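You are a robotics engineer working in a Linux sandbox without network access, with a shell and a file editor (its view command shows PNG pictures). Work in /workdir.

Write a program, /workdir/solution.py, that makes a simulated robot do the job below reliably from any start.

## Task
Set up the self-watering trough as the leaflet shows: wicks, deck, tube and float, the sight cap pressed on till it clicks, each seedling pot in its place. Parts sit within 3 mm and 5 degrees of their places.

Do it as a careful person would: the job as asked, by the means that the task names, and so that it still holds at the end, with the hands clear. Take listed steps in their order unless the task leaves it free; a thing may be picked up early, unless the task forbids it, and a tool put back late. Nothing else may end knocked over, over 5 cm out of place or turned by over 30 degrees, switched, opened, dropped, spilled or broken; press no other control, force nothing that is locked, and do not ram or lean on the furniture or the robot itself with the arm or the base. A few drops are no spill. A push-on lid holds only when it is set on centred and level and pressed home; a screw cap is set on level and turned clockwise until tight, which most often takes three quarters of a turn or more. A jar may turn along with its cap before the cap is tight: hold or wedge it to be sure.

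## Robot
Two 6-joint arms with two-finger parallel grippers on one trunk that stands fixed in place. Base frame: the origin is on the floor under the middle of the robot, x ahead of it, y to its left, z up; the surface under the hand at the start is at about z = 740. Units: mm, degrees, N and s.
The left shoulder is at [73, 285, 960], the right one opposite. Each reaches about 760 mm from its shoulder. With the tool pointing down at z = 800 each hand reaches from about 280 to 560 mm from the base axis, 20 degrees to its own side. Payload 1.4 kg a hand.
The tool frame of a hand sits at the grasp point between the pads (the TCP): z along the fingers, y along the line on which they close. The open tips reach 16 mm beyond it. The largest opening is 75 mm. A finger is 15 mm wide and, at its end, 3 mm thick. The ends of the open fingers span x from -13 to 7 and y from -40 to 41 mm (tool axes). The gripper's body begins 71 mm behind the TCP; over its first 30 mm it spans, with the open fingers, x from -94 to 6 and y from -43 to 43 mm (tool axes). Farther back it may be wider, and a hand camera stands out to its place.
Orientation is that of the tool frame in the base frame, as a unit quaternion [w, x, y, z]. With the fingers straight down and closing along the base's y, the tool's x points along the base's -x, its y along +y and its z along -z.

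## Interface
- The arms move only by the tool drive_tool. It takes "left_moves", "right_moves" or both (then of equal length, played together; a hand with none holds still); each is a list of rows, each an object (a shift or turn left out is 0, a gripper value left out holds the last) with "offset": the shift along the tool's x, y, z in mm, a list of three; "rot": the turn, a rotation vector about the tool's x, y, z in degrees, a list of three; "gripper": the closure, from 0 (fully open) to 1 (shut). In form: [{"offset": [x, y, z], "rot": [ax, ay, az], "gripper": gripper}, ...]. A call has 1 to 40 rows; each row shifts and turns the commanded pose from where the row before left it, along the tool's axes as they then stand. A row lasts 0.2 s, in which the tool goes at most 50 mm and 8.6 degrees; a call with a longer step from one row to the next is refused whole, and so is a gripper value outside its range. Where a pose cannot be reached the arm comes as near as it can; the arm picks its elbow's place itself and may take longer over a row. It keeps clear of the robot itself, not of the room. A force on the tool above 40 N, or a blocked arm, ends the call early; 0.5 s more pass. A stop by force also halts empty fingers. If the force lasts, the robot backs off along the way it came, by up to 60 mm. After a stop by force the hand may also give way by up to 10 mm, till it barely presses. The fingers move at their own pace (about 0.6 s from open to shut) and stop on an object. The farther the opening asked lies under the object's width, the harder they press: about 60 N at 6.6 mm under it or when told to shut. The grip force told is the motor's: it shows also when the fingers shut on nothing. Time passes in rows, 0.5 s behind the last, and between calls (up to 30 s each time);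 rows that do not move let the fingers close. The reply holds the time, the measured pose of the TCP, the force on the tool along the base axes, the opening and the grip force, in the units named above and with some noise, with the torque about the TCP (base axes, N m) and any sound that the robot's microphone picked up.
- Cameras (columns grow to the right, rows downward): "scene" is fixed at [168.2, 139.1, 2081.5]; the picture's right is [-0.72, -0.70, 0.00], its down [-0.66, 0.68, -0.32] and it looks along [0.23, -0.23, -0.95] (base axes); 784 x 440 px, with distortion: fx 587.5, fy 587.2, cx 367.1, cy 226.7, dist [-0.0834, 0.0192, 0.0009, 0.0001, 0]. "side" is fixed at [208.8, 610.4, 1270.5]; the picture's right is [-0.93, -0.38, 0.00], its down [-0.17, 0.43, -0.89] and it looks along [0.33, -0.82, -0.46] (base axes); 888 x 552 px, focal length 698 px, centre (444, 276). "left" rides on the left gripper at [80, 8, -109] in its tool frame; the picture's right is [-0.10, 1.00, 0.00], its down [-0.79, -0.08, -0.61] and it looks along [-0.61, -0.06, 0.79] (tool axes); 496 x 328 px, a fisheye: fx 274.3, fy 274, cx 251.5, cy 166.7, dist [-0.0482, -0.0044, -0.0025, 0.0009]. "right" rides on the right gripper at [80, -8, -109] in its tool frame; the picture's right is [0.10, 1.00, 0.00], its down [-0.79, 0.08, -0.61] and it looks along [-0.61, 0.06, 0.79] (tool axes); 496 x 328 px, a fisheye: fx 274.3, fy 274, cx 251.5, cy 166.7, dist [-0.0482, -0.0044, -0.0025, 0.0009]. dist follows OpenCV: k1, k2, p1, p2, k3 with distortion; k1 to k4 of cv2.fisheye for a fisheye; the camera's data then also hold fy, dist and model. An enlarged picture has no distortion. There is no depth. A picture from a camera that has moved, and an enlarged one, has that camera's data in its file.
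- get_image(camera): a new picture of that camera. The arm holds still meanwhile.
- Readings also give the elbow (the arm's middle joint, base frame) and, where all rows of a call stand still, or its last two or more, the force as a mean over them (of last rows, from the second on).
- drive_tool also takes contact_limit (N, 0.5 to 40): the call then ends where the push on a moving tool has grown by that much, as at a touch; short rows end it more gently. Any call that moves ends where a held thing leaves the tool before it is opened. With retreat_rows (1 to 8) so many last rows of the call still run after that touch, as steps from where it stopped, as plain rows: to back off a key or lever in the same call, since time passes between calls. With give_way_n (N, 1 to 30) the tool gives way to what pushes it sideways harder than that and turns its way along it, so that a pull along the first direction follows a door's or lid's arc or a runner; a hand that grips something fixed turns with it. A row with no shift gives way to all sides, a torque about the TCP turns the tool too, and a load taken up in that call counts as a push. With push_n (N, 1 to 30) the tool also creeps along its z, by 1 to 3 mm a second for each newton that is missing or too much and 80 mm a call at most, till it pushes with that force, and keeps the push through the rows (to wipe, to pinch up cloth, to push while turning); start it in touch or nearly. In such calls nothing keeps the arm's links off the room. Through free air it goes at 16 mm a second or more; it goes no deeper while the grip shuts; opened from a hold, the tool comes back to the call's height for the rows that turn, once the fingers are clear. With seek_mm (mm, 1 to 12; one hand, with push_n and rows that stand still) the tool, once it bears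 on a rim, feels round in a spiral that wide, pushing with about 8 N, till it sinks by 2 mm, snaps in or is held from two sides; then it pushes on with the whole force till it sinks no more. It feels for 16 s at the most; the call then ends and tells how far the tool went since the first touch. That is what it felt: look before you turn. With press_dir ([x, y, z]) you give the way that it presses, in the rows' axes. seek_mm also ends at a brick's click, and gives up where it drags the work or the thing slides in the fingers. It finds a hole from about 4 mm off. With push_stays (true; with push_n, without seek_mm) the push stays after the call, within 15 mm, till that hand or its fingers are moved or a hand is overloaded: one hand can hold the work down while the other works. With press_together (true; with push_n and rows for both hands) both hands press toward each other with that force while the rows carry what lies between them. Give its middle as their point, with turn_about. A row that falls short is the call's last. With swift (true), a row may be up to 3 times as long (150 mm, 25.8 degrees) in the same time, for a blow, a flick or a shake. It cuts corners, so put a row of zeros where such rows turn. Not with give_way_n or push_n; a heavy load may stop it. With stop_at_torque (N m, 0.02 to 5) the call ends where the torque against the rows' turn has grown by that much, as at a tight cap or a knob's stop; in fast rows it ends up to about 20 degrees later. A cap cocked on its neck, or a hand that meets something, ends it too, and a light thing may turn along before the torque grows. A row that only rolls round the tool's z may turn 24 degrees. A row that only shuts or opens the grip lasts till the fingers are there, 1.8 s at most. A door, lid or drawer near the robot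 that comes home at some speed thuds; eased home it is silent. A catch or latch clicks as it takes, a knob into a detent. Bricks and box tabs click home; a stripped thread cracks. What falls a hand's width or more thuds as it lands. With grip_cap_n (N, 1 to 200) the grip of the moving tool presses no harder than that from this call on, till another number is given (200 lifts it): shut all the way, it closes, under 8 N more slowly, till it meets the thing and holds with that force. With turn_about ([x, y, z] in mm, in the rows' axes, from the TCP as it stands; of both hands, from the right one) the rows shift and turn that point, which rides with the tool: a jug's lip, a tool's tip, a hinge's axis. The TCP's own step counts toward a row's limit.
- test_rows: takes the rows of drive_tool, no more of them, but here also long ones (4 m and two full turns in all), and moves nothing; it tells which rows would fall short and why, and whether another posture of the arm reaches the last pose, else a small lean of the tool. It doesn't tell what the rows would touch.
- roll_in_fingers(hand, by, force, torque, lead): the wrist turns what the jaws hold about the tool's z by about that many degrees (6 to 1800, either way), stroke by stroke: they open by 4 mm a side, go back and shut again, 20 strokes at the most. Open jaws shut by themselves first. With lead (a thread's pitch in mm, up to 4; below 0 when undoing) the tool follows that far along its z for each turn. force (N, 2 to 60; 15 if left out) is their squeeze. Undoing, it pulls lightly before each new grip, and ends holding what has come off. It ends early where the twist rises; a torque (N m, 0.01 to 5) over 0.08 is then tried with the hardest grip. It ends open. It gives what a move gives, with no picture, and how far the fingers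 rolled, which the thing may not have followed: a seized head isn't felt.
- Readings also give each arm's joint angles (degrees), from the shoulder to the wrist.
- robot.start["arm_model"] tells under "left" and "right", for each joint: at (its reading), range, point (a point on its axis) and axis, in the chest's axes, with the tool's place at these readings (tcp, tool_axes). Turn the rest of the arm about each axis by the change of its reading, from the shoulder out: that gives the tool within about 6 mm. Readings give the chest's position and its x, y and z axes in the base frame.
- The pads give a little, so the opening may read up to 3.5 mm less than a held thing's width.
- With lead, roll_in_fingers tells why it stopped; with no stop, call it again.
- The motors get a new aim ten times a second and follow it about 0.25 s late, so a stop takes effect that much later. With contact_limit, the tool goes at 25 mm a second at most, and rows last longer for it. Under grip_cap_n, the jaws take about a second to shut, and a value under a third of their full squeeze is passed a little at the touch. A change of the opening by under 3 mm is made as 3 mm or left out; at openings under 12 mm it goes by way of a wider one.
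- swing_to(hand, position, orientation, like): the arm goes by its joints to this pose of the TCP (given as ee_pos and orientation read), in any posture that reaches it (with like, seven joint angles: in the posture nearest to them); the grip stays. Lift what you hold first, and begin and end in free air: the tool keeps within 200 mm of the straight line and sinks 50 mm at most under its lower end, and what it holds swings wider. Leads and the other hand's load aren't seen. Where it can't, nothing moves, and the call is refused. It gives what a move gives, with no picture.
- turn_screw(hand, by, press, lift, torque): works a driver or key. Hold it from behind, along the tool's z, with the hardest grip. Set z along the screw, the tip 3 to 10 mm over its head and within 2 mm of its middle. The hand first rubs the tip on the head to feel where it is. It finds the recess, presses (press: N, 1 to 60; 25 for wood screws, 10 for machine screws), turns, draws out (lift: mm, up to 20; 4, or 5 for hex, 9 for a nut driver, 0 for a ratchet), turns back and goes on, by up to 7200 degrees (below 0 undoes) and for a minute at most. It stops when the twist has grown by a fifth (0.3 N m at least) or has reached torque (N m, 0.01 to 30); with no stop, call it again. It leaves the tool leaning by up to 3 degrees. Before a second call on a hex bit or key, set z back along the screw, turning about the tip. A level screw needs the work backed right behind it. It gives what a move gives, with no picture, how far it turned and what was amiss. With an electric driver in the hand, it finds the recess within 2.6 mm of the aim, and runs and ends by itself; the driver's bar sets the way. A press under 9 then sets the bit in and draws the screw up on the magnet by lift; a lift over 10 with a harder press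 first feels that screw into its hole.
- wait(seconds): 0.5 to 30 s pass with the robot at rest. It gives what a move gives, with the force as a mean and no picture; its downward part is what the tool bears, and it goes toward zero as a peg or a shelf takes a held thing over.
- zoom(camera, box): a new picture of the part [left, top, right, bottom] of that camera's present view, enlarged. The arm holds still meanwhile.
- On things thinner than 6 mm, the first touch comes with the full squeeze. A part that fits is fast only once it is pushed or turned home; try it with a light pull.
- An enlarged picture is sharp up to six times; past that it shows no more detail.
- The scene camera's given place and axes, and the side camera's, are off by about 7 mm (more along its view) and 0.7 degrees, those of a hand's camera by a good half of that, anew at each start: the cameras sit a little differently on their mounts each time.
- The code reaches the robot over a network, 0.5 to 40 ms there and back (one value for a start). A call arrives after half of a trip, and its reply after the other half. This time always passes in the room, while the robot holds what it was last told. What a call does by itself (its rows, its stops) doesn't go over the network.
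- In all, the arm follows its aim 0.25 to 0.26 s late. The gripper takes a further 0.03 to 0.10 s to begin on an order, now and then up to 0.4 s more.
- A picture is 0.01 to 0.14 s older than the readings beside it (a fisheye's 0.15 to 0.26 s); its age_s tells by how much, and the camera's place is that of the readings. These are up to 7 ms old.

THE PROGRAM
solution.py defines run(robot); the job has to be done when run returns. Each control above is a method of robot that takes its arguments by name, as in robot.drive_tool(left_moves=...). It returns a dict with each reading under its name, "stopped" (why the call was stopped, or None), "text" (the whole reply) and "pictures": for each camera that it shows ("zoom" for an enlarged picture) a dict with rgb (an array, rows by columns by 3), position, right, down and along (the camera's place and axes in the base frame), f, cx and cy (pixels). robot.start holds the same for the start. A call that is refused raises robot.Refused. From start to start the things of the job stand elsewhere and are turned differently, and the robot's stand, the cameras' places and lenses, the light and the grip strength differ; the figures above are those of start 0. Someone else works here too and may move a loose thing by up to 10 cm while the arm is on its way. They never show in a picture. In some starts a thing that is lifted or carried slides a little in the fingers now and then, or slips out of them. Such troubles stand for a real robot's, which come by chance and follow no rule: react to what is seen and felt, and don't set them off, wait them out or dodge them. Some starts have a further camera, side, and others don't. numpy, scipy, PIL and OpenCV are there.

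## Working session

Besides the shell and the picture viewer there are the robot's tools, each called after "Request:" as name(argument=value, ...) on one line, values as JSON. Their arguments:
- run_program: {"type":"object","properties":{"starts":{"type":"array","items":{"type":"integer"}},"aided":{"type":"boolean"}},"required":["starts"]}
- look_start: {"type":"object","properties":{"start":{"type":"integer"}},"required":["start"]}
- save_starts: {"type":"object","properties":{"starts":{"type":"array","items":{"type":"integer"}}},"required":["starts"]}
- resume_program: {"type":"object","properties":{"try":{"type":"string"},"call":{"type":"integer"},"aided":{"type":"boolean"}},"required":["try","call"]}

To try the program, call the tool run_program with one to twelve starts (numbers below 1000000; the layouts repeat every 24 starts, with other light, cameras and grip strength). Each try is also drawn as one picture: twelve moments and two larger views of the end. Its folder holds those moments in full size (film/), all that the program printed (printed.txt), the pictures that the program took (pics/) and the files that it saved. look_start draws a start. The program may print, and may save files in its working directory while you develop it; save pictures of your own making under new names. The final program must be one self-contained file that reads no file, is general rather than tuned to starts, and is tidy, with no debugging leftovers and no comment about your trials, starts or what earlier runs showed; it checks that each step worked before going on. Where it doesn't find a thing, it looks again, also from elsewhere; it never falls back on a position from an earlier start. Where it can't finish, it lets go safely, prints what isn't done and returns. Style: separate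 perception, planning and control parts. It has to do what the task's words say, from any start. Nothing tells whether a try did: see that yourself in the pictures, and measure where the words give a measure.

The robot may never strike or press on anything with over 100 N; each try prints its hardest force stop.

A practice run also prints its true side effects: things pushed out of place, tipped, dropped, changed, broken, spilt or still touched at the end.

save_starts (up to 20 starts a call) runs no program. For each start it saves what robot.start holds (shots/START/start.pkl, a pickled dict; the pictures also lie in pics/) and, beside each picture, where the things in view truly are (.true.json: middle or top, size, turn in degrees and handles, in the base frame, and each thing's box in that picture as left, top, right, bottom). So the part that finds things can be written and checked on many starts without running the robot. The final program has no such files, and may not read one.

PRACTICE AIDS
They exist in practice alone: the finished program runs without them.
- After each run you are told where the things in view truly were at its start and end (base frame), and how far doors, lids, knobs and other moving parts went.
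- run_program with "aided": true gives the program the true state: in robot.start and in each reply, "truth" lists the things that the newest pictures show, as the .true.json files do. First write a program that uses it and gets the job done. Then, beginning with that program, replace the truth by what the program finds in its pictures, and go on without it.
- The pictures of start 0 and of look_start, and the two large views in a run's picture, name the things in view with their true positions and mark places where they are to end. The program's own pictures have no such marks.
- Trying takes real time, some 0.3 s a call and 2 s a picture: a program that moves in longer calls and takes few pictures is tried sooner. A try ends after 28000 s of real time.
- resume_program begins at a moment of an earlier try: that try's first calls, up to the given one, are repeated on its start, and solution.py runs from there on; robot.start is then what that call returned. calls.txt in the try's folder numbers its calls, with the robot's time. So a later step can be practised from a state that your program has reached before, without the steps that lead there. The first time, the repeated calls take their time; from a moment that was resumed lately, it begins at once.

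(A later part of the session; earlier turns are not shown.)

```bash
cd /workdir; ls; wc -l src/*.py dev/*.py; ls runs; grep -v "TEXT\|settle" runs/017*/out.txt | head -150
```

```text
cache
dev
pics
runs
shots
solution.py
src
start0
v
   308 src/a_geometry.py
   233 src/b_parts.py
   195 src/c_edges.py
   148 src/d_belief.py
   333 src/e_survey.py
    73 src/e_teyes.py
   308 src/f_plan.py
   146 src/h_hand.py
   217 src/i_handle.py
   102 src/j_job.py
     5 dev/build.py
    28 dev/cal2.py
    29 dev/calib.py
    13 dev/cat.py
    41 dev/common.py
    28 dev/e_body.py
    37 dev/e_look.py
    16 dev/e_scene.py
    23 dev/e_servo.py
    20 dev/e_servo2.py
    50 dev/exp_base.py
    57 dev/fing.py
    33 dev/kin.py
    13 dev/layouts.py
     9 dev/leaf.py
    22 dev/leaf2.py
    21 dev/lib.py
   112 dev/log.py
    10 dev/mont.py
    34 dev/pl.py
    32 dev/plotlay.py
     7 dev/r.py
    12 dev/rec.py
    17 dev/sv.py
    30 dev/sv2.py
    33 dev/sv3.py
    28 dev/sv4.py
    21 dev/t1.py
    14 dev/t2.py
    20 dev/t3.py
     6 dev/t4.py
    34 dev/t5.py
    31 dev/t6.py
    24 dev/t7.py
     9 dev/t8.py
    13 dev/t9.py
    16 dev/t_body.py
    25 dev/t_body2.py
    12 dev/t_body3.py
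    21 dev/t_drive.py
    12 dev/t_drive2.py
    18 dev/t_f.py
    10 dev/t_servo.py
    11 dev/t_servo2.py
    25 dev/vm.py
  3145 total
003_start0
005_start0
006_start0
007_start0
008_start0
008_start1
008_start6
009_start10
009_start11
009_start12
009_start13
009_start14
009_start2
009_start3
009_start4
009_start5
009_start7
009_start8
009_start9
010_start15
010_start16
010_start17
010_start18
010_start19
010_start20
010_start21
010_start22
010_start23
011_start0
011_start3
012_start3
013_start3
013_start5
014_start3
015_start3
016_start3
017_start3
CHECKPOINT 272 fetch
approach [c272 278s] tube right az 10 tilt 8 at [ 265. -268.  808.] -> az 50 tilt 7 at [ 539. -304.  823.] seat
  m1 c274 tube/loose True n118 found 0.95 score 0.70 sur 2 d [-3.03 -3.05 -0.54] lean 0.5 at [ 266. -268.  740.]
  m2 c274 parts block/loose True n57 found 1.00 score 0.60 sur 1 d [ 1.58 -1.01 -0.68] lean 0.1 at [ 332. -103.  740.]
  m3 c274 blue pot/loose True n73 found 0.88 score 0.56 sur 0 d [ 0.31  0.44 -0.31] lean 0.1 at [ 387. -322.  740.]
take [c274 283s] tube right az 10 tilt 8 at [ 266. -268.  808.] w 24 play 7.0
  m4 c276 tube/loose True n118 found 0.94 score 0.68 sur 1 d [-3.02 -1.68 -0.15] lean 0.5 at [ 267. -268.  740.]
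  m5 c279 tube/loose True n118 found 0.91 score 0.65 sur 1 d [-2.15 -1.2  -0.01] lean 0.3 at [ 267. -268.  740.]
   take c282 -> None gap 23.1 slip [ 0.69 -0.    0.19 -0.01  0.15 -9.99]
CHECKPOINT 282 deliver
insert [c283 296s] az 40 tilt 7 at [ 538. -304.  885.] drop 0 gap 23.1
  m6 c284 tube/held True n98 found 0.86 score 0.63 sur 1 d [-0.81 -0.7   0.33] lean 0.1 at [ 541. -304.  818.]
  m7 c285 deck/seated True n148 found 1.00 score 0.85 sur 8 d [ 0.56  0.16 -4.65] lean 0.3 at [ 539. -205.  795.]
  m8 c289 deck/seated True n50 found 1.00 score 0.86 sur 2 d [ 0.03  0.09 -1.85] lean 0.2 at [ 539. -205.  795.]
  m9 c289 tube/held True n100 found 0.71 score 0.51 sur 507 d [-6.22 -4.17  2.89] lean 3.9 at [ 536. -307.  809.]
   look_in c289 -> None rel [-4.12 -3.83 55.22] off 5.86 lean 3.7
  m10 c292 deck/seated True n45 found 0.98 score 0.84 sur 2 d [-0.14  0.16 -2.27] lean 0.1 at [ 539. -205.  795.]
  m11 c292 tube/held True n102 found 0.58 score 0.42 sur 276 d [-5.05 -2.8   2.24] lean 2.7 at [ 537. -306.  806.]
   look_in c292 -> None rel [-3.59 -2.95 52.59] off 4.82 lean 2.6
  m12 c294 deck/seated True n44 found 0.98 score 0.83 sur 1 d [-0.06  1.17 -1.45] lean 0.1 at [ 539. -205.  795.]
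  m13 c294 tube/held True n108 found 0.44 score 0.35 sur 232 d [-5.24 -2.15  3.01] lean 2.6 at [ 536. -306.  806.]
   look_in c294 -> None rel [-3.76 -3.   52.37] off 4.94 lean 2.8
  m14 c298 deck/seated True n47 found 1.00 score 0.85 sur 3 d [-0.04  1.82 -2.01] lean 0.1 at [ 539. -205.  795.]
  m15 c298 tube/held True n113 found 0.51 score 0.37 sur 194 d [-5.98 -2.02  4.55] lean 1.1 at [ 535. -308.  810.]
   look_in c298 -> None rel [-5.69 -4.87 56.77] off 7.60 lean 1.1
   lower c299 -> False to 39.6 w0 rel [-1.06  0.27 55.51] off 1.00 lean 0.3 F [-0.1 -0.2 10.3]
  m16 c300 deck/seated True n59 found 1.00 score 0.86 sur 4 d [-0.36  1.   -2.2 ] lean 0.1 at [ 539. -205.  795.]
  m17 c300 tube/held True n116 found 0.41 score 0.31 sur 597 d [-7.15 -5.21  1.84] lean 6.6 at [ 534. -309.  813.]
   look_in c300 -> None rel [-6.79 -5.96 59.14] off 9.13 lean 6.3
   lower c302 -> False to 38.6 w2.0 rel [-2.2  -0.56 53.95] off 2.26 lean 0.6 F [-4.4 -0.3  7.5]
  m18 c303 deck/seated True n56 found 1.00 score 0.86 sur 4 d [ 0.32  1.19 -2.62] lean 0.0 at [ 540. -204.  795.]
  m19 c303 tube/held True n118 found 0.52 score 0.38 sur 376 d [-5.18 -3.73  0.16] lean 3.9 at [ 534. -308.  810.]
   look_in c303 -> None rel [-6.79 -5.37 56.5 ] off 8.69 lean 3.7
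  m20 c308 deck/seated True n62 found 0.98 score 0.84 sur 4 d [ 0.65 -0.33 -2.79] lean 0.3 at [ 540. -204.  795.]
  m21 c308 tube/held True n115 found 0.44 score 0.26 sur 669 d [ -9.03 -10.27   2.96] lean 12.5 at [ 540. -307.  810.]
   look_in c308 -> None rel [-1.18 -4.54 56.66] off 4.83 lean 10.4
  m22 c312 deck/seated True n50 found 1.00 score 0.84 sur 3 d [ 0.24  0.39 -2.19] lean 0.1 at [ 540. -204.  795.]
  m23 c312 tube/held True n117 found 0.52 score 0.38 sur 696 d [-9.33 -4.25  1.68] lean 4.7 at [ 535. -308.  806.]
   look_in c312 -> None rel [-6.72 -5.6  52.4 ] off 8.69 lean 4.4
  m24 c316 deck/seated True n36 found 1.00 score 0.82 sur 3 d [-0.21 -0.22 -1.59] lean 0.4 at [ 540. -204.  795.]
  m25 c316 tube/held True n79 found 0.44 score 0.37 sur 192 d [-5.02 -4.16  0.3 ] lean 3.6 at [ 536. -306.  803.]
   look_in c316 -> None rel [-5.54 -3.76 49.8 ] off 6.61 lean 3.3
  m26 c319 deck/seated True n43 found 1.00 score 0.83 sur 2 d [ 0.28 -1.07 -0.49] lean 0.4 at [ 540. -204.  795.]
  m27 c319 tube/held True n100 found 0.42 score 0.32 sur 95 d [ 2.49 -2.65  0.8 ] lean 4.0 at [ 545. -303.  802.]
   look_in c319 -> None rel [ 3.94 -0.79 48.41] off 4.20 lean 3.5
   lower c320 -> False to 39.6 w0 rel [10.15  3.09 44.48] off 10.71 lean 2.2 F [-4.1  0.3  8.8]
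  m28 c321 deck/seated True n50 found 1.00 score 0.83 sur 2 d [ 0.17 -1.38 -2.16] lean 0.4 at [ 540. -204.  795.]
  m29 c321 tube/held True n53 found 0.62 score 0.47 sur 283 d [15.49 11.41  2.04] lean 5.2 at [ 568. -286.  801.]
   look_in c321 -> None rel [27.04 15.71 47.98] off 31.34 lean 7.4
   lower c323 -> False to 38.6 w3.0 rel [24.4   4.89 47.53] off 25.01 lean 5.3 F [-1.4  0.7  5.8]
  m30 c324 deck/seated True n74 found 0.96 score 0.74 sur 4 d [ 0.57 -2.53 -1.6 ] lean 0.2 at [ 540. -204.  795.]
  m31 c324 tube/held True n61 found 0.52 score 0.42 sur 2 d [0.97 1.27 0.16] lean 0.2 at [ 568. -294.  802.]
   look_in c324 -> None rel [25.97  7.91 48.94] off 27.30 lean 5.2
  m32 c329 deck/seated True n49 found 0.88 score 0.67 sur 5 d [-0.89  2.47 -1.06] lean 0.6 at [ 541. -204.  795.]
  m33 c329 tube/held True n58 found 0.59 score 0.44 sur 2 d [ 1.19  1.5  -0.07] lean 0.9 at [ 541. -305.  800.]
   look_in c329 -> None rel [-1.19 -3.23 47.36] off 3.44 lean 0.7
  m34 c333 deck/seated True n41 found 0.95 score 0.75 sur 5 d [-0.82  0.22  0.83] lean 0.6 at [ 540. -204.  795.]
  m35 c333 tube/held True n58 found 0.57 score 0.44 sur 1 d [ 0.7   0.8  -0.01] lean 0.4 at [ 542. -304.  800.]
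   look_in c333 -> None rel [-0.31 -1.6  46.53] off 1.71 lean 0.6
   lower c334 -> False to 39.6 w0 rel [-0.34  0.32 44.33] off 0.27 lean 0.3 F [-0.8  0.5  4.5]
  m36 c335 deck/seated True n48 found 0.81 score 0.64 sur 2 d [-1.33 -1.09 -1.4 ] lean 0.5 at [ 540. -204.  795.]
  m37 c335 tube/held True n62 found 0.53 score 0.42 sur 5 d [1.43 1.56 0.31] lean 1.1 at [ 545. -300.  798.]
   look_in c335 -> None rel [ 2.64  1.65 44.83] off 3.22 lean 0.8
   lower c336 -> False to 38.6 w4.0 rel [ 2.79  4.81 41.99] off 5.56 lean 0.9 F [-2.1  0.6  4.1]
  m38 c337 deck/seated True n80 found 0.79 score 0.61 sur 13 d [-1.53 -3.29  0.2 ] lean 0.2 at [ 540. -204.  795.]
  m39 c337 tube/held True n62 found 0.50 score 0.40 sur 3 d [0.98 1.14 0.27] lean 0.8 at [ 549. -294.  795.]
   look_in c337 -> None rel [ 6.96  7.93 41.56] off 10.56 lean 1.3
!! Looking again: the tube doesn't go in
survey [c339 431s] 
   survey c348 -> None []
CHECKPOINT 348 deliver
insert [c349 449s] az -9 tilt 45 at [ 549. -303.  876.] drop 4 gap 22.8
  m40 c350 tube/held True n72 found 0.54 score 0.38 sur 23 d [-3.02 -0.02 -0.05] lean 1.4 at [ 539. -304.  815.]
  m41 c351 deck/seated True n139 found 0.94 score 0.75 sur 1 d [-1.41  0.75  0.44] lean 0.4 at [ 540. -204.  795.]
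  m42 c354 deck/seated True n23 found 0.70 score 0.53 sur 21 d [-1.68 -0.77 -1.55] lean 1.2 at [ 540. -204.  794.]
  m43 c354 tube/held True n50 found 0.58 score 0.45 sur 1 d [-1.13 -0.03  0.07] lean 0.2 at [ 541. -302.  801.]
   look_in c354 -> None rel [-2.29  0.68 47.77] off 1.87 lean 1.4
   lower c355 -> True to 39.6 w0 rel [ 1.29  0.69 41.08] off 1.67 lean 0.4 F [0.6 0.3 0.4]
   SHORT 357 ight_grasp_force: 24.8
right_joint angles: [4.4, 30.7, 0.0, 111.9, -13.3, 102.7, 8.6]
right_elbow: [214.0, -287.9, 1187.1]
right joints allow a turn about the tool's z of: [110.0, -130.0]
chest position: [-0.3, 0.1, 959.9]
chest axes: [[1.0, 0.0, 0.0003], [0.0, 1.0, -0.0001], [-0.0003, 0.0001, 1.0]]
  m44 c358 deck/seated True n41 found 0.59 score 0.42 sur 3 d [1.1  0.34 0.56] lean 1.0 at [ 540. -204.  794.]
  m45 c358 tube/held True n72 found 0.47 score 0.34 sur 258 d [13.06 -4.33  3.58] lean 9.5 at [ 576. -311.  790.]
   look_in c358 -> None rel [32.03 -8.07 35.88] off 33.28 lean 13.8
   STOP 360 stopped in row 4 (right hand): the arm was blocked; the commanded pose is now the measured one
  m46 c361 deck/seated True n47 found 0.68 score 0.56 sur 18 d [-3.8   2.19 -0.39] lean 1.0 at [ 540. -204.  794.]
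  m47 c361 tube/held True n71 found 0.42 score 0.29 sur 105 d [ 8.76 -2.41  2.72] lean 11.5 at [ 590. -315.  789.]
   look_in c361 -> None rel [ 47.32 -12.78  34.85] off 49.37 lean 19.0
   SHORT 362 ight_grasp_force: 25.5
right_joint angles: [1.2, 39.8, 0.0, 87.2, 21.2, 94.4, 13.7]
right_elbow: [248.9, -296.0, 1163.0]
right joints allow a turn about the tool's z of: [100.0, -130.0]
chest position: [0.0, -0.0, 959.9]
chest axes: [[1.0, 0.0, 0.0], [0.0, 1.0, 0.0], [0.0, 0.0, 1.0]]
stops so far: 1
  m48 c363 deck/seated True n43 found 0.51 score 0.40 sur 10 d [-1.55  2.87 -0.31] lean 0.6 at [ 540. -204.  794.]
  m49 c363 tube/held False n88 found 0.32 score 0.24 sur 92 d [-8.32  6.88  1.95] lean 6.8 at [ 573. -307.  784.]
   look_in c363 -> None rel [31.34 -4.88 30.42] off 31.99 lean 6.1
   SHORT 364 ight_grasp_force: 25.0
right_joint angles: [0.8, 39.4, 0.0, 88.2, 20.6, 93.3, 14.0]
right_elbow: [247.2, -297.0, 1164.1]
right joints allow a turn about the tool's z of: [100.0, -140.0]
chest position: [0.0, -0.0, 959.9]
chest axes: [[1.0, 0.0, 0.0], [0.0, 1.0, 0.0], [0.0, 0.0, 1.0]]
stops so far: 1
  m50 c365 deck/seated True n44 found 0.55 score 0.43 sur 5 d [-2.91  0.83 -1.95] lean 0.3 at [ 540. -204.  794.]
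  m51 c365 tube/held False n77 found 0.34 score 0.25 sur 1 d [-2.15  1.01  0.6 ] lean 0.7 at [ 573. -307.  784.]
   look_in c365 -> None rel [31.56 -4.41 30.49] off 32.14 lean 6.4
   lower c366 -> False to 4 w0 rel [-7.81  3.27 10.67] off 8.34 lean 1.1 F [ 5.  -0.7  8.5]
  m52 c367 deck/seated False n8 found 0.88 score 0.70 sur 18 d [-5.27  2.67 -8.7 ] lean 0.8 at [ 540. -204.  794.]
  m53 c367 tube/held False n68 found 0.29 score 0.23 sur 209 d [4.31 1.1  3.72] lean 6.5 at [ 534. -299.  764.]
   look_in c367 -> None rel [-8.01  3.19 10.54] off 8.50 lean 1.1
   lower c368 -> True to 3 w2.0 rel [0.83 4.55 4.4 ] off 4.57 lean 1.2 F [ 5.2 -1.5  5.4]
release [c368 503s] F [ 5.2 -1.5  5.4]
   SHORT 370 right_grasp_force: 0.0
right_joint angles: [1.8, 39.9, 0.0, 87.8, 37.6, 91.0, 15.3]
right_elbow: [248.9, -294.2, 1162.1]
right joints allow a turn about the tool's z of: [100.0, -140.0]
chest position: [0.0, -0.0, 959.9]
chest axes: [[1.0, 0.0, 0.0], [0.0, 1.0, 0.0], [0.0, 0.0, 1.0]]
stops so far: 1
  m54 c373 deck/seated True n75 found 0.88 score 0.64 sur 74 d [-6.48 -3.9   0.93] lean 0.8 at [ 539. -205.  795.]
  m55 c373 tube/seated False n70 found 0.31 score 0.24 sur 68 d [ -1.92   0.83 -13.59] lean 2.9 at [ 538. -303.  753.]
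!! the tube doesn't sit right
   inspect c373 -> None tube rel [0. 0. 0.] off 0.00 lean 0.0
CHECKPOINT 373 fetch
approach [c373 512s] float right az 30 tilt 15 at [ 335. -146.  831.] -> az 0 tilt 17 at [ 533. -303.  849.] seat
  m56 c376 float/loose True n136 found 0.91 score 0.68 sur 2 d [4.63 3.45 0.09] lean 0.4 at [ 339. -144.  745.]
  m57 c376 deck/seated True n29 found 1.00 score 0.85 sur 12 d [-5.64  0.97 -2.39] lean 1.6 at [ 535. -203.  795.]
  m58 c376 parts block/loose True n104 found 1.00 score 0.57 sur 8 d [ 4.23 -0.58  1.56] lean 0.2 at [ 334. -104.  740.]
  m59 c376 sight cap/loose True n145 found 0.79 score 0.48 sur 6 d [2.5  1.13 0.57] lean 1.3 at [ 399. -170.  757.]
take [c376 517s] float right az 30 tilt 15 at [ 336. -147.  830.] w 13 play 7.0
  m60 c378 float/loose True n135 found 0.95 score 0.66 sur 1 d [0.08 0.69 0.62] lean 0.3 at [ 339. -146.  744.]
  m61 c385 float/loose True n138 found 0.96 score 0.64 sur 2 d [-0.07  1.88  0.81] lean 0.2 at [ 339. -146.  744.]
   take c389 -> None gap 12.1 slip [ 0.58 -0.    0.   -0.07 -0.1  67.71]
CHECKPOINT 389 deliver
insert [c391 533s] az 2 tilt 15 at [ 526. -304.  909.] drop 10 gap 12.1
  m62 c392 float/held True n140 found 0.99 score 0.67 sur 1 d [-0.96  0.5   0.5 ] lean 0.4 at [ 528. -304.  824.]
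  m63 c393 deck/seated True n146 found 0.99 score 0.82 sur 4 d [-0.98 -3.04  0.63] lean 0.6 at [ 533. -204.  792.]
  m64 c397 tube/seated False n53 found 0.28 score 0.27 sur 14 d [-7.57  1.13 -7.79] lean 2.7 at [ 530. -302.  750.]
  m65 c397 float/held True n129 found 0.96 score 0.66 sur 0 d [-0.23 -0.12  0.46] lean 0.3 at [ 529. -302.  821.]
   look_in c397 -> None rel [-1.09 -0.05 70.58] off 0.25 lean 0.3
   lower c398 -> False to 64 w0 rel [-0.73 -0.31 70.2 ] off 0.31 lean 0.1 F [ 1.  -0.4  3.8]
  m66 c399 tube/seated False n54 found 0.30 score 0.26 sur 15 d [-7.57  2.05 -7.14] lean 3.5 at [ 530. -302.  750.]
  m67 c399 float/held True n129 found 0.97 score 0.65 sur 0 d [-0.2  -0.02  0.37] lean 0.2 at [ 529. -303.  821.]
   look_in c399 -> None rel [-0.85 -0.81 70.1 ] off 0.80 lean 0.0
   lower c400 -> False to 63 w2.0 rel [-0.19  0.06 69.84] off 0.64 lean 0.3 F [-4.2 -1.   1.4]
```

```bash
cd /workdir; cat src/i_handle.py src/j_job.py
```

```text
# ======================================================================================
# Control: taking, carrying and placing parts
# ======================================================================================

class Trouble(Exception):
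    """A step didn't go as planned; the bench has to be looked over again."""


class Handler:
    """Carries out hops, checking each stage by sight and touch."""

    def __init__(self, bench, eyes, planner, hands):
        self.bench, self.eyes, self.planner, self.hands = bench, eyes, planner, hands

    # ---- travelling

    def balls(self, hand):
        balls = hand_balls(hand.gap)
        if hand.held:
            part = hand.held.kind.balls()
            balls = np.vstack([balls, np.c_[apply(hand.held.local, part[:, :3]), part[:, 3]]])
        return balls

    def swing(self, hand, q, gap=None):
        """Travels to the joint angles through free air."""
        room = self.planner.room()
        for _ in range(3):
            way = find_way(room, hand.arm, hand.joints, q, self.balls(hand))
            arrived = hand.follow(way[1:], 25 if hand.held else 35, gap)
            self.check_grip(hand)
            if arrived:
                return
            hand.go(shifted(hand.pose, 15 * UP))
        raise Trouble("the arm doesn't get through")

    def travel(self, hand, pose, gap=None):
        for other in self.hands:
            if other is not hand:
                self.park(other)
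        self.swing(hand, hand.arm.solve(pose)[0], gap)
        hand.settle(pose, 4, 1)

    def park(self, hand):
        if np.abs(hand.joints - hand.parked).max() > 8:
            self.swing(hand, hand.parked)

    def check_grip(self, hand):
        if hand.held and hand.gap < hand.held_gap - 4:
            thing, hand.held = hand.held, None
            thing.state = "lost"
            raise Trouble(f"the {thing.kind.name} slipped out of the fingers")

    # ---- looking

    def sight(self, hand, thing):
        """Makes sure that a loose thing and its neighbours are where they are thought to be."""
        near = [t for t in self.bench.standing([thing, self.bench.leaflet])
                if t.state == "loose" and np.linalg.norm(t.middle - thing.middle) < 110 + t.kind.radius]
        for t in [thing] + near:
            t.doubt(t.shake() / 8)
        view = self.eyes.picture(hand, [thing], 80)
        if thing.kind.two_ended and not thing.sighted:
            self.eyes.check_ends(hand, view, thing)
        if not self.eyes.measure(hand, view, thing):
            thing.refute()
            raise Trouble(f"the {thing.kind.name} isn't where it was")
        thing.sighted = True
        near = [self.bench.landmark if t is self.bench.trough else t for t in near]
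        missing = [t for t in near if self.eyes.measure(hand, view, t) is False and t.in_full_view(hand.camera, view)]
        if missing and not all(t.rechecked for t in missing):
            for t in missing:
                t.rechecked = True
            raise Trouble(f"the {missing[0].kind.name} may have been moved")

    def measure_held(self, hand):
        thing = hand.held
        thing.doubt(thing.shake() / 100)
        if self.eyes.measure(hand, self.eyes.picture(hand, [thing], 8), thing) is False:
            raise Trouble(f"the {thing.kind.name} isn't seen in the fingers")

    # ---- taking

    def approach(self, thing, hop):
        """Brings the open hand over the thing and looks at it."""
        gap, kind = opening(hop.grasp, hop.source), thing.kind
        top = max(prism[-1] for prism in kind.prisms(thing.pose))
        rise = max(top - hop.take[2, 3] + 30, 45)
        self.travel(hop.hand, hover_pose(self.planner.room(), hop.hand.arm, hop.take, rise, hand_balls(gap)), min(gap + 20, FULL_GAP))
        self.sight(hop.hand, thing)

    def take(self, thing, hop):
        hand, kind, gap = hop.hand, thing.kind, opening(hop.grasp, hop.source)
        grasp = inv(thing.pose) @ hop.take
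        top = max(prism[-1] for prism in kind.prisms(thing.pose))
        above = shifted(hop.take, max(top - hop.take[2, 3] + 20, 20) * UP)
        hand.go(shifted(above, max(hand.pose[2, 3] - above[2, 3], 0) * UP), above, gap=gap)
        for height in (above[2, 3] - hop.take[2, 3], 0):
            if self.eyes.measure(hand, self.eyes.picture(hand, [thing], 8), thing) is False:
                hand.go(above)
                raise Trouble(f"the {kind.name} isn't where it was")
            hand.settle(shifted(thing.pose @ grasp, height * UP), 1.2)
            hand.settle(thing.pose @ grasp, 1.2)
        hand.close(kind.squeeze)
        if not -4 < hand.gap - hop.grasp.width < 3:
            hand.open(gap)
            hand.go(above)
            raise Trouble(f"the fingers didn't close well on the {kind.name}")
        thing.grip(hand.tool, hop.grasp)
        hand.held, hand.held_gap = thing, hand.gap
        hand.go(shifted(hand.pose, hop.source.rise * UP))
        self.check_grip(hand)

    # ---- placing

    def holding_at(self, hand, pose):
        """The tool's pose that brings the held part to a pose; a round part keeps its present spin."""
        thing = hand.held
        if thing.kind.round:
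            pose = frame(turn_onto(thing.pose[:3, 2], pose[:3, 2]) @ thing.pose[:3, :3], pose[:3, 3])
        return pose @ inv(thing.local)

    def carry(self, hand, sites):
        """Takes the held part to a place above the best of the sites."""
        placing = self.planner.placing(hand.held, hand, sites)
        if placing:
            self.travel(hand, shifted(placing[1], placing[0].rise * UP))
        return placing and placing[0]

    def release(self, hand, site):
        thing, hand.held = hand.held, None
        hand.open(min(hand.gap + 2 * site.play + 1, FULL_GAP))
        top = max(prism[-1] for prism in thing.kind.prisms(thing.pose))
        hand.go(shifted(hand.pose, max(top - hand.pose[2, 3] + 25, 25) * UP), step=8)

    def set_down(self, hand, site):
        """Lowers the held part onto the table and lets it go."""
        thing = hand.held
        self.measure_held(hand)
        hand.settle(self.holding_at(hand, shifted(site.pose, 5 * UP)), 0.8)
        hand.settle(self.holding_at(hand, shifted(site.pose, -0.5 * UP)), 0.8, 2)
        pose = shifted(site.pose, (thing.pose - site.pose)[:3, 3] * (1, 1, 0))
        thing.rest(pose, 3, 4)
        self.release(hand, site)

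    def hold_over(self, hand, seat, height):
        return self.holding_at(hand, shifted(seat.pose, height * UP))

    def look_in(self, hand, seat):
        view = hand.camera.look_at(seat.outline(hand.held), 8)
        for thing in (seat.guide, hand.held):
            self.eyes.measure(hand, view, thing)
        self.check_grip(hand)

    def align(self, hand, seat, height):
        """Holds the part `height` over its seat, looking and correcting until it is about centred there."""
        for _ in range(4):
            hand.settle(self.hold_over(hand, seat, height), 1.0, 3, hand.held.local[:3, 3])
            self.look_in(hand, seat)
            if seat.offset(hand.held) < 2 and seat.lean(hand.held) < 1.5:
                return

    def lower(self, hand, seat, height, width=0.0):
        """Centres the part and lowers it gently to a height over its seat; tells whether it got there.

        With a `width` it bears on what it meets, and feels round in a spiral that wide.
        """
        goal = self.hold_over(hand, seat, height)
        spiral = [shifted(goal, direction(30 * i) * width * np.sqrt(i / 32)) for i in range(1, 33)] + [goal]
        hand.go(shifted(goal, (hand.pose - goal)[2, 3] * UP), goal, *spiral * bool(width), step=3, touching=True)
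        self.check_grip(hand)
        return hand.pose[2, 3] - goal[2, 3] < 3

    def enter(self, hand, seat, height):
        """Leads the part's foot through an opening; where it meets the rim, it feels for the way in."""
        for width in (2.0, 3.0, 4.0):
            self.align(hand, seat, height + 3)
            if self.lower(hand, seat, height - 6):
                return
            self.look_in(hand, seat)
            if self.lower(hand, seat, height - 7, width):
                return
            self.look_in(hand, seat)
            hand.go(self.hold_over(hand, seat, height + 3))
        raise Trouble(f"the {hand.held.kind.name} doesn't go in")

    def insert(self, hand, site):
        """Leads the held part through its seat's openings, one after the other, and lets it go there."""
        thing, seat, landmark = hand.held, site.seat, self.bench.landmark
        self.measure_held(hand)
        self.bench.trough.doubt(self.bench.trough.shake() / 8)
        if self.eyes.measure(hand, self.eyes.picture(hand, [landmark], 10), landmark) is False:
            raise Trouble("the trough isn't where it was")
        for height in seat.gates:
            if height > site.drop:
                self.enter(hand, seat, height)
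        if thing.kind is CAP:
            self.press(hand, seat)
        elif seat.height(thing) > site.drop + 2:
            self.lower(hand, seat, site.drop)
        thing.seat(seat)
        self.release(hand, site)
        self.inspect(hand, thing)

    def inspect(self, hand, thing):
        """Looks from above at whether a part that was let go sits in its place."""
        self.travel(hand, viewpoint(self.planner.room(), hand.arm, thing.middle, 200))
        view = self.eyes.picture(hand, [thing], 60 if thing.kind.round else 15)
        seen = {}
        for t in dict.fromkeys((self.bench.landmark, thing.place.guide, thing)):
            seen[t] = self.eyes.measure(hand, view, t)
        if seen[thing] is False or not thing.place.holds(thing):
            print(f"the {thing.kind.name} doesn't sit right")

    def press(self, hand, seat):
        raise NotImplementedError


# ======================================================================================
# The job
# ======================================================================================

def leaflet_steps(b):
    """The steps in the leaflet's order, each as (parts, their seats)."""
    wick_seats = [Seat(b.trough, x, FLOOR, [10], 62, 2.5, ((0, 0), (4, 1), (7, 3))) for x in WICK_SEATS]
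    steps = [(b.wicks, wick_seats),
             ([b.deck], [Seat(b.trough, 0, LEDGE, [12], 24, 5, ((0, 0),))]),
             ([b.tube], [Seat(b.deck, TUBE_SEAT, FLOOR - LEDGE, [45.6, 10], 62, 4, ((0, 0), (4, 1)))]),
             ([b.float], [Seat(b.tube, 0, 0, [70], 80, 4, ((4, 0), (10, 0.5)))]),
             ([b.cap], [Seat(b.tube, 0, 60, [28], 38, 4, ((0, 0),))])]
    for colour in ("yellow", "pink", "blue"):
        drops = ((1, 0), (5, 0.7), (10, 1.5), (17, 3))
        steps.append(([b.pots[colour]], [Seat(b.deck, POT_SEATS[colour], -26, [30], 40, 2.5, drops)]))
    return steps


class Job:
    def __init__(self, robot):
        self.bench = Bench()
        self.hands = [Hand(robot, side, self.bench.belief) for side in ("left", "right")]
        self.eyes = Eyes(robot, self.bench, self.hands)
        self.planner = Planner(self.bench, self.hands)
        self.handler = Handler(self.bench, self.eyes, self.planner, self.hands)
        self.steps = leaflet_steps(self.bench)
        self.hop = None

    def prepare(self):
        for hand in self.hands:
            for gap in (75, 40):
                hand.open(gap)
                self.eyes.find_fingers(hand)
            hand.follow([hand.parked])
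        self.eyes.survey()
        trough = self.bench.trough
        hand = min(self.hands, key=lambda h: np.linalg.norm(h.arm.base - trough.middle))
        self.handler.travel(hand, viewpoint(self.planner.room(), hand.arm, trough.middle, 260), FULL_GAP)
        self.handler.sight(hand, trough)
        self.eyes.map_clutter()

    def survey(self):
        for hand in self.hands:
            self.handler.park(hand)
        self.eyes.survey()

    def fetch(self, things, seats):
        """Picks up one of the things, or what is in its way."""
        seen, last = set(), None
        while True:
            plan = self.planner.next_hop(things, [site for seat in seats for site in seat.sites()])
            if not plan:
                raise Trouble(f"no way to bring the {things[0].kind.name} to its place")
            thing, hop = plan
            known = (thing, hop.hand) in seen
            if (thing, hop.hand) != last or np.linalg.norm(twist_between(hop.hand.pose, hop.take)[3:]) > 12 * DEG:
                self.handler.approach(thing, hop)
                last = thing, hop.hand
                seen.add(last)
            if known:
                self.hop = hop
                return self.handler.take(thing, hop)

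    def deliver(self, hand):
        """Brings the held part to its seat, or sets it down on the way."""
        target = self.hop.target
        site = self.handler.carry(hand, target.seat.sites() if target.seat else [target])
        site = site or self.handler.carry(hand, self.planner.stops(self.planner.room(), hand.held))
        if not site:
            raise Trouble(f"no place for the {hand.held.kind.name}")
        (self.handler.insert if site.seat else self.handler.set_down)(hand, site)

    def open_step(self):
        """The parts and the free seats of the first step that isn't done."""
        for things, seats in self.steps:
            taken = [t.place for t in things if t.state == "seated"]
            if len(taken) < len(seats):
                return [t for t in things if t.state != "seated"], [seat for seat in seats if seat not in taken]

    def work(self):
        troubles = 0
        while self.open_step() and troubles < 4:
            try:
                holders = [hand for hand in self.hands if hand.held]
                if holders:
                    self.deliver(holders[0])
                else:
                    self.fetch(*self.open_step())
            except Trouble as trouble:
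                print("Looking again:", trouble)
                troubles += 1
                self.survey()
        for hand in self.hands:
            self.handler.park(hand)


def run(robot):
    job = Job(robot)
    job.prepare()
    job.work()
```

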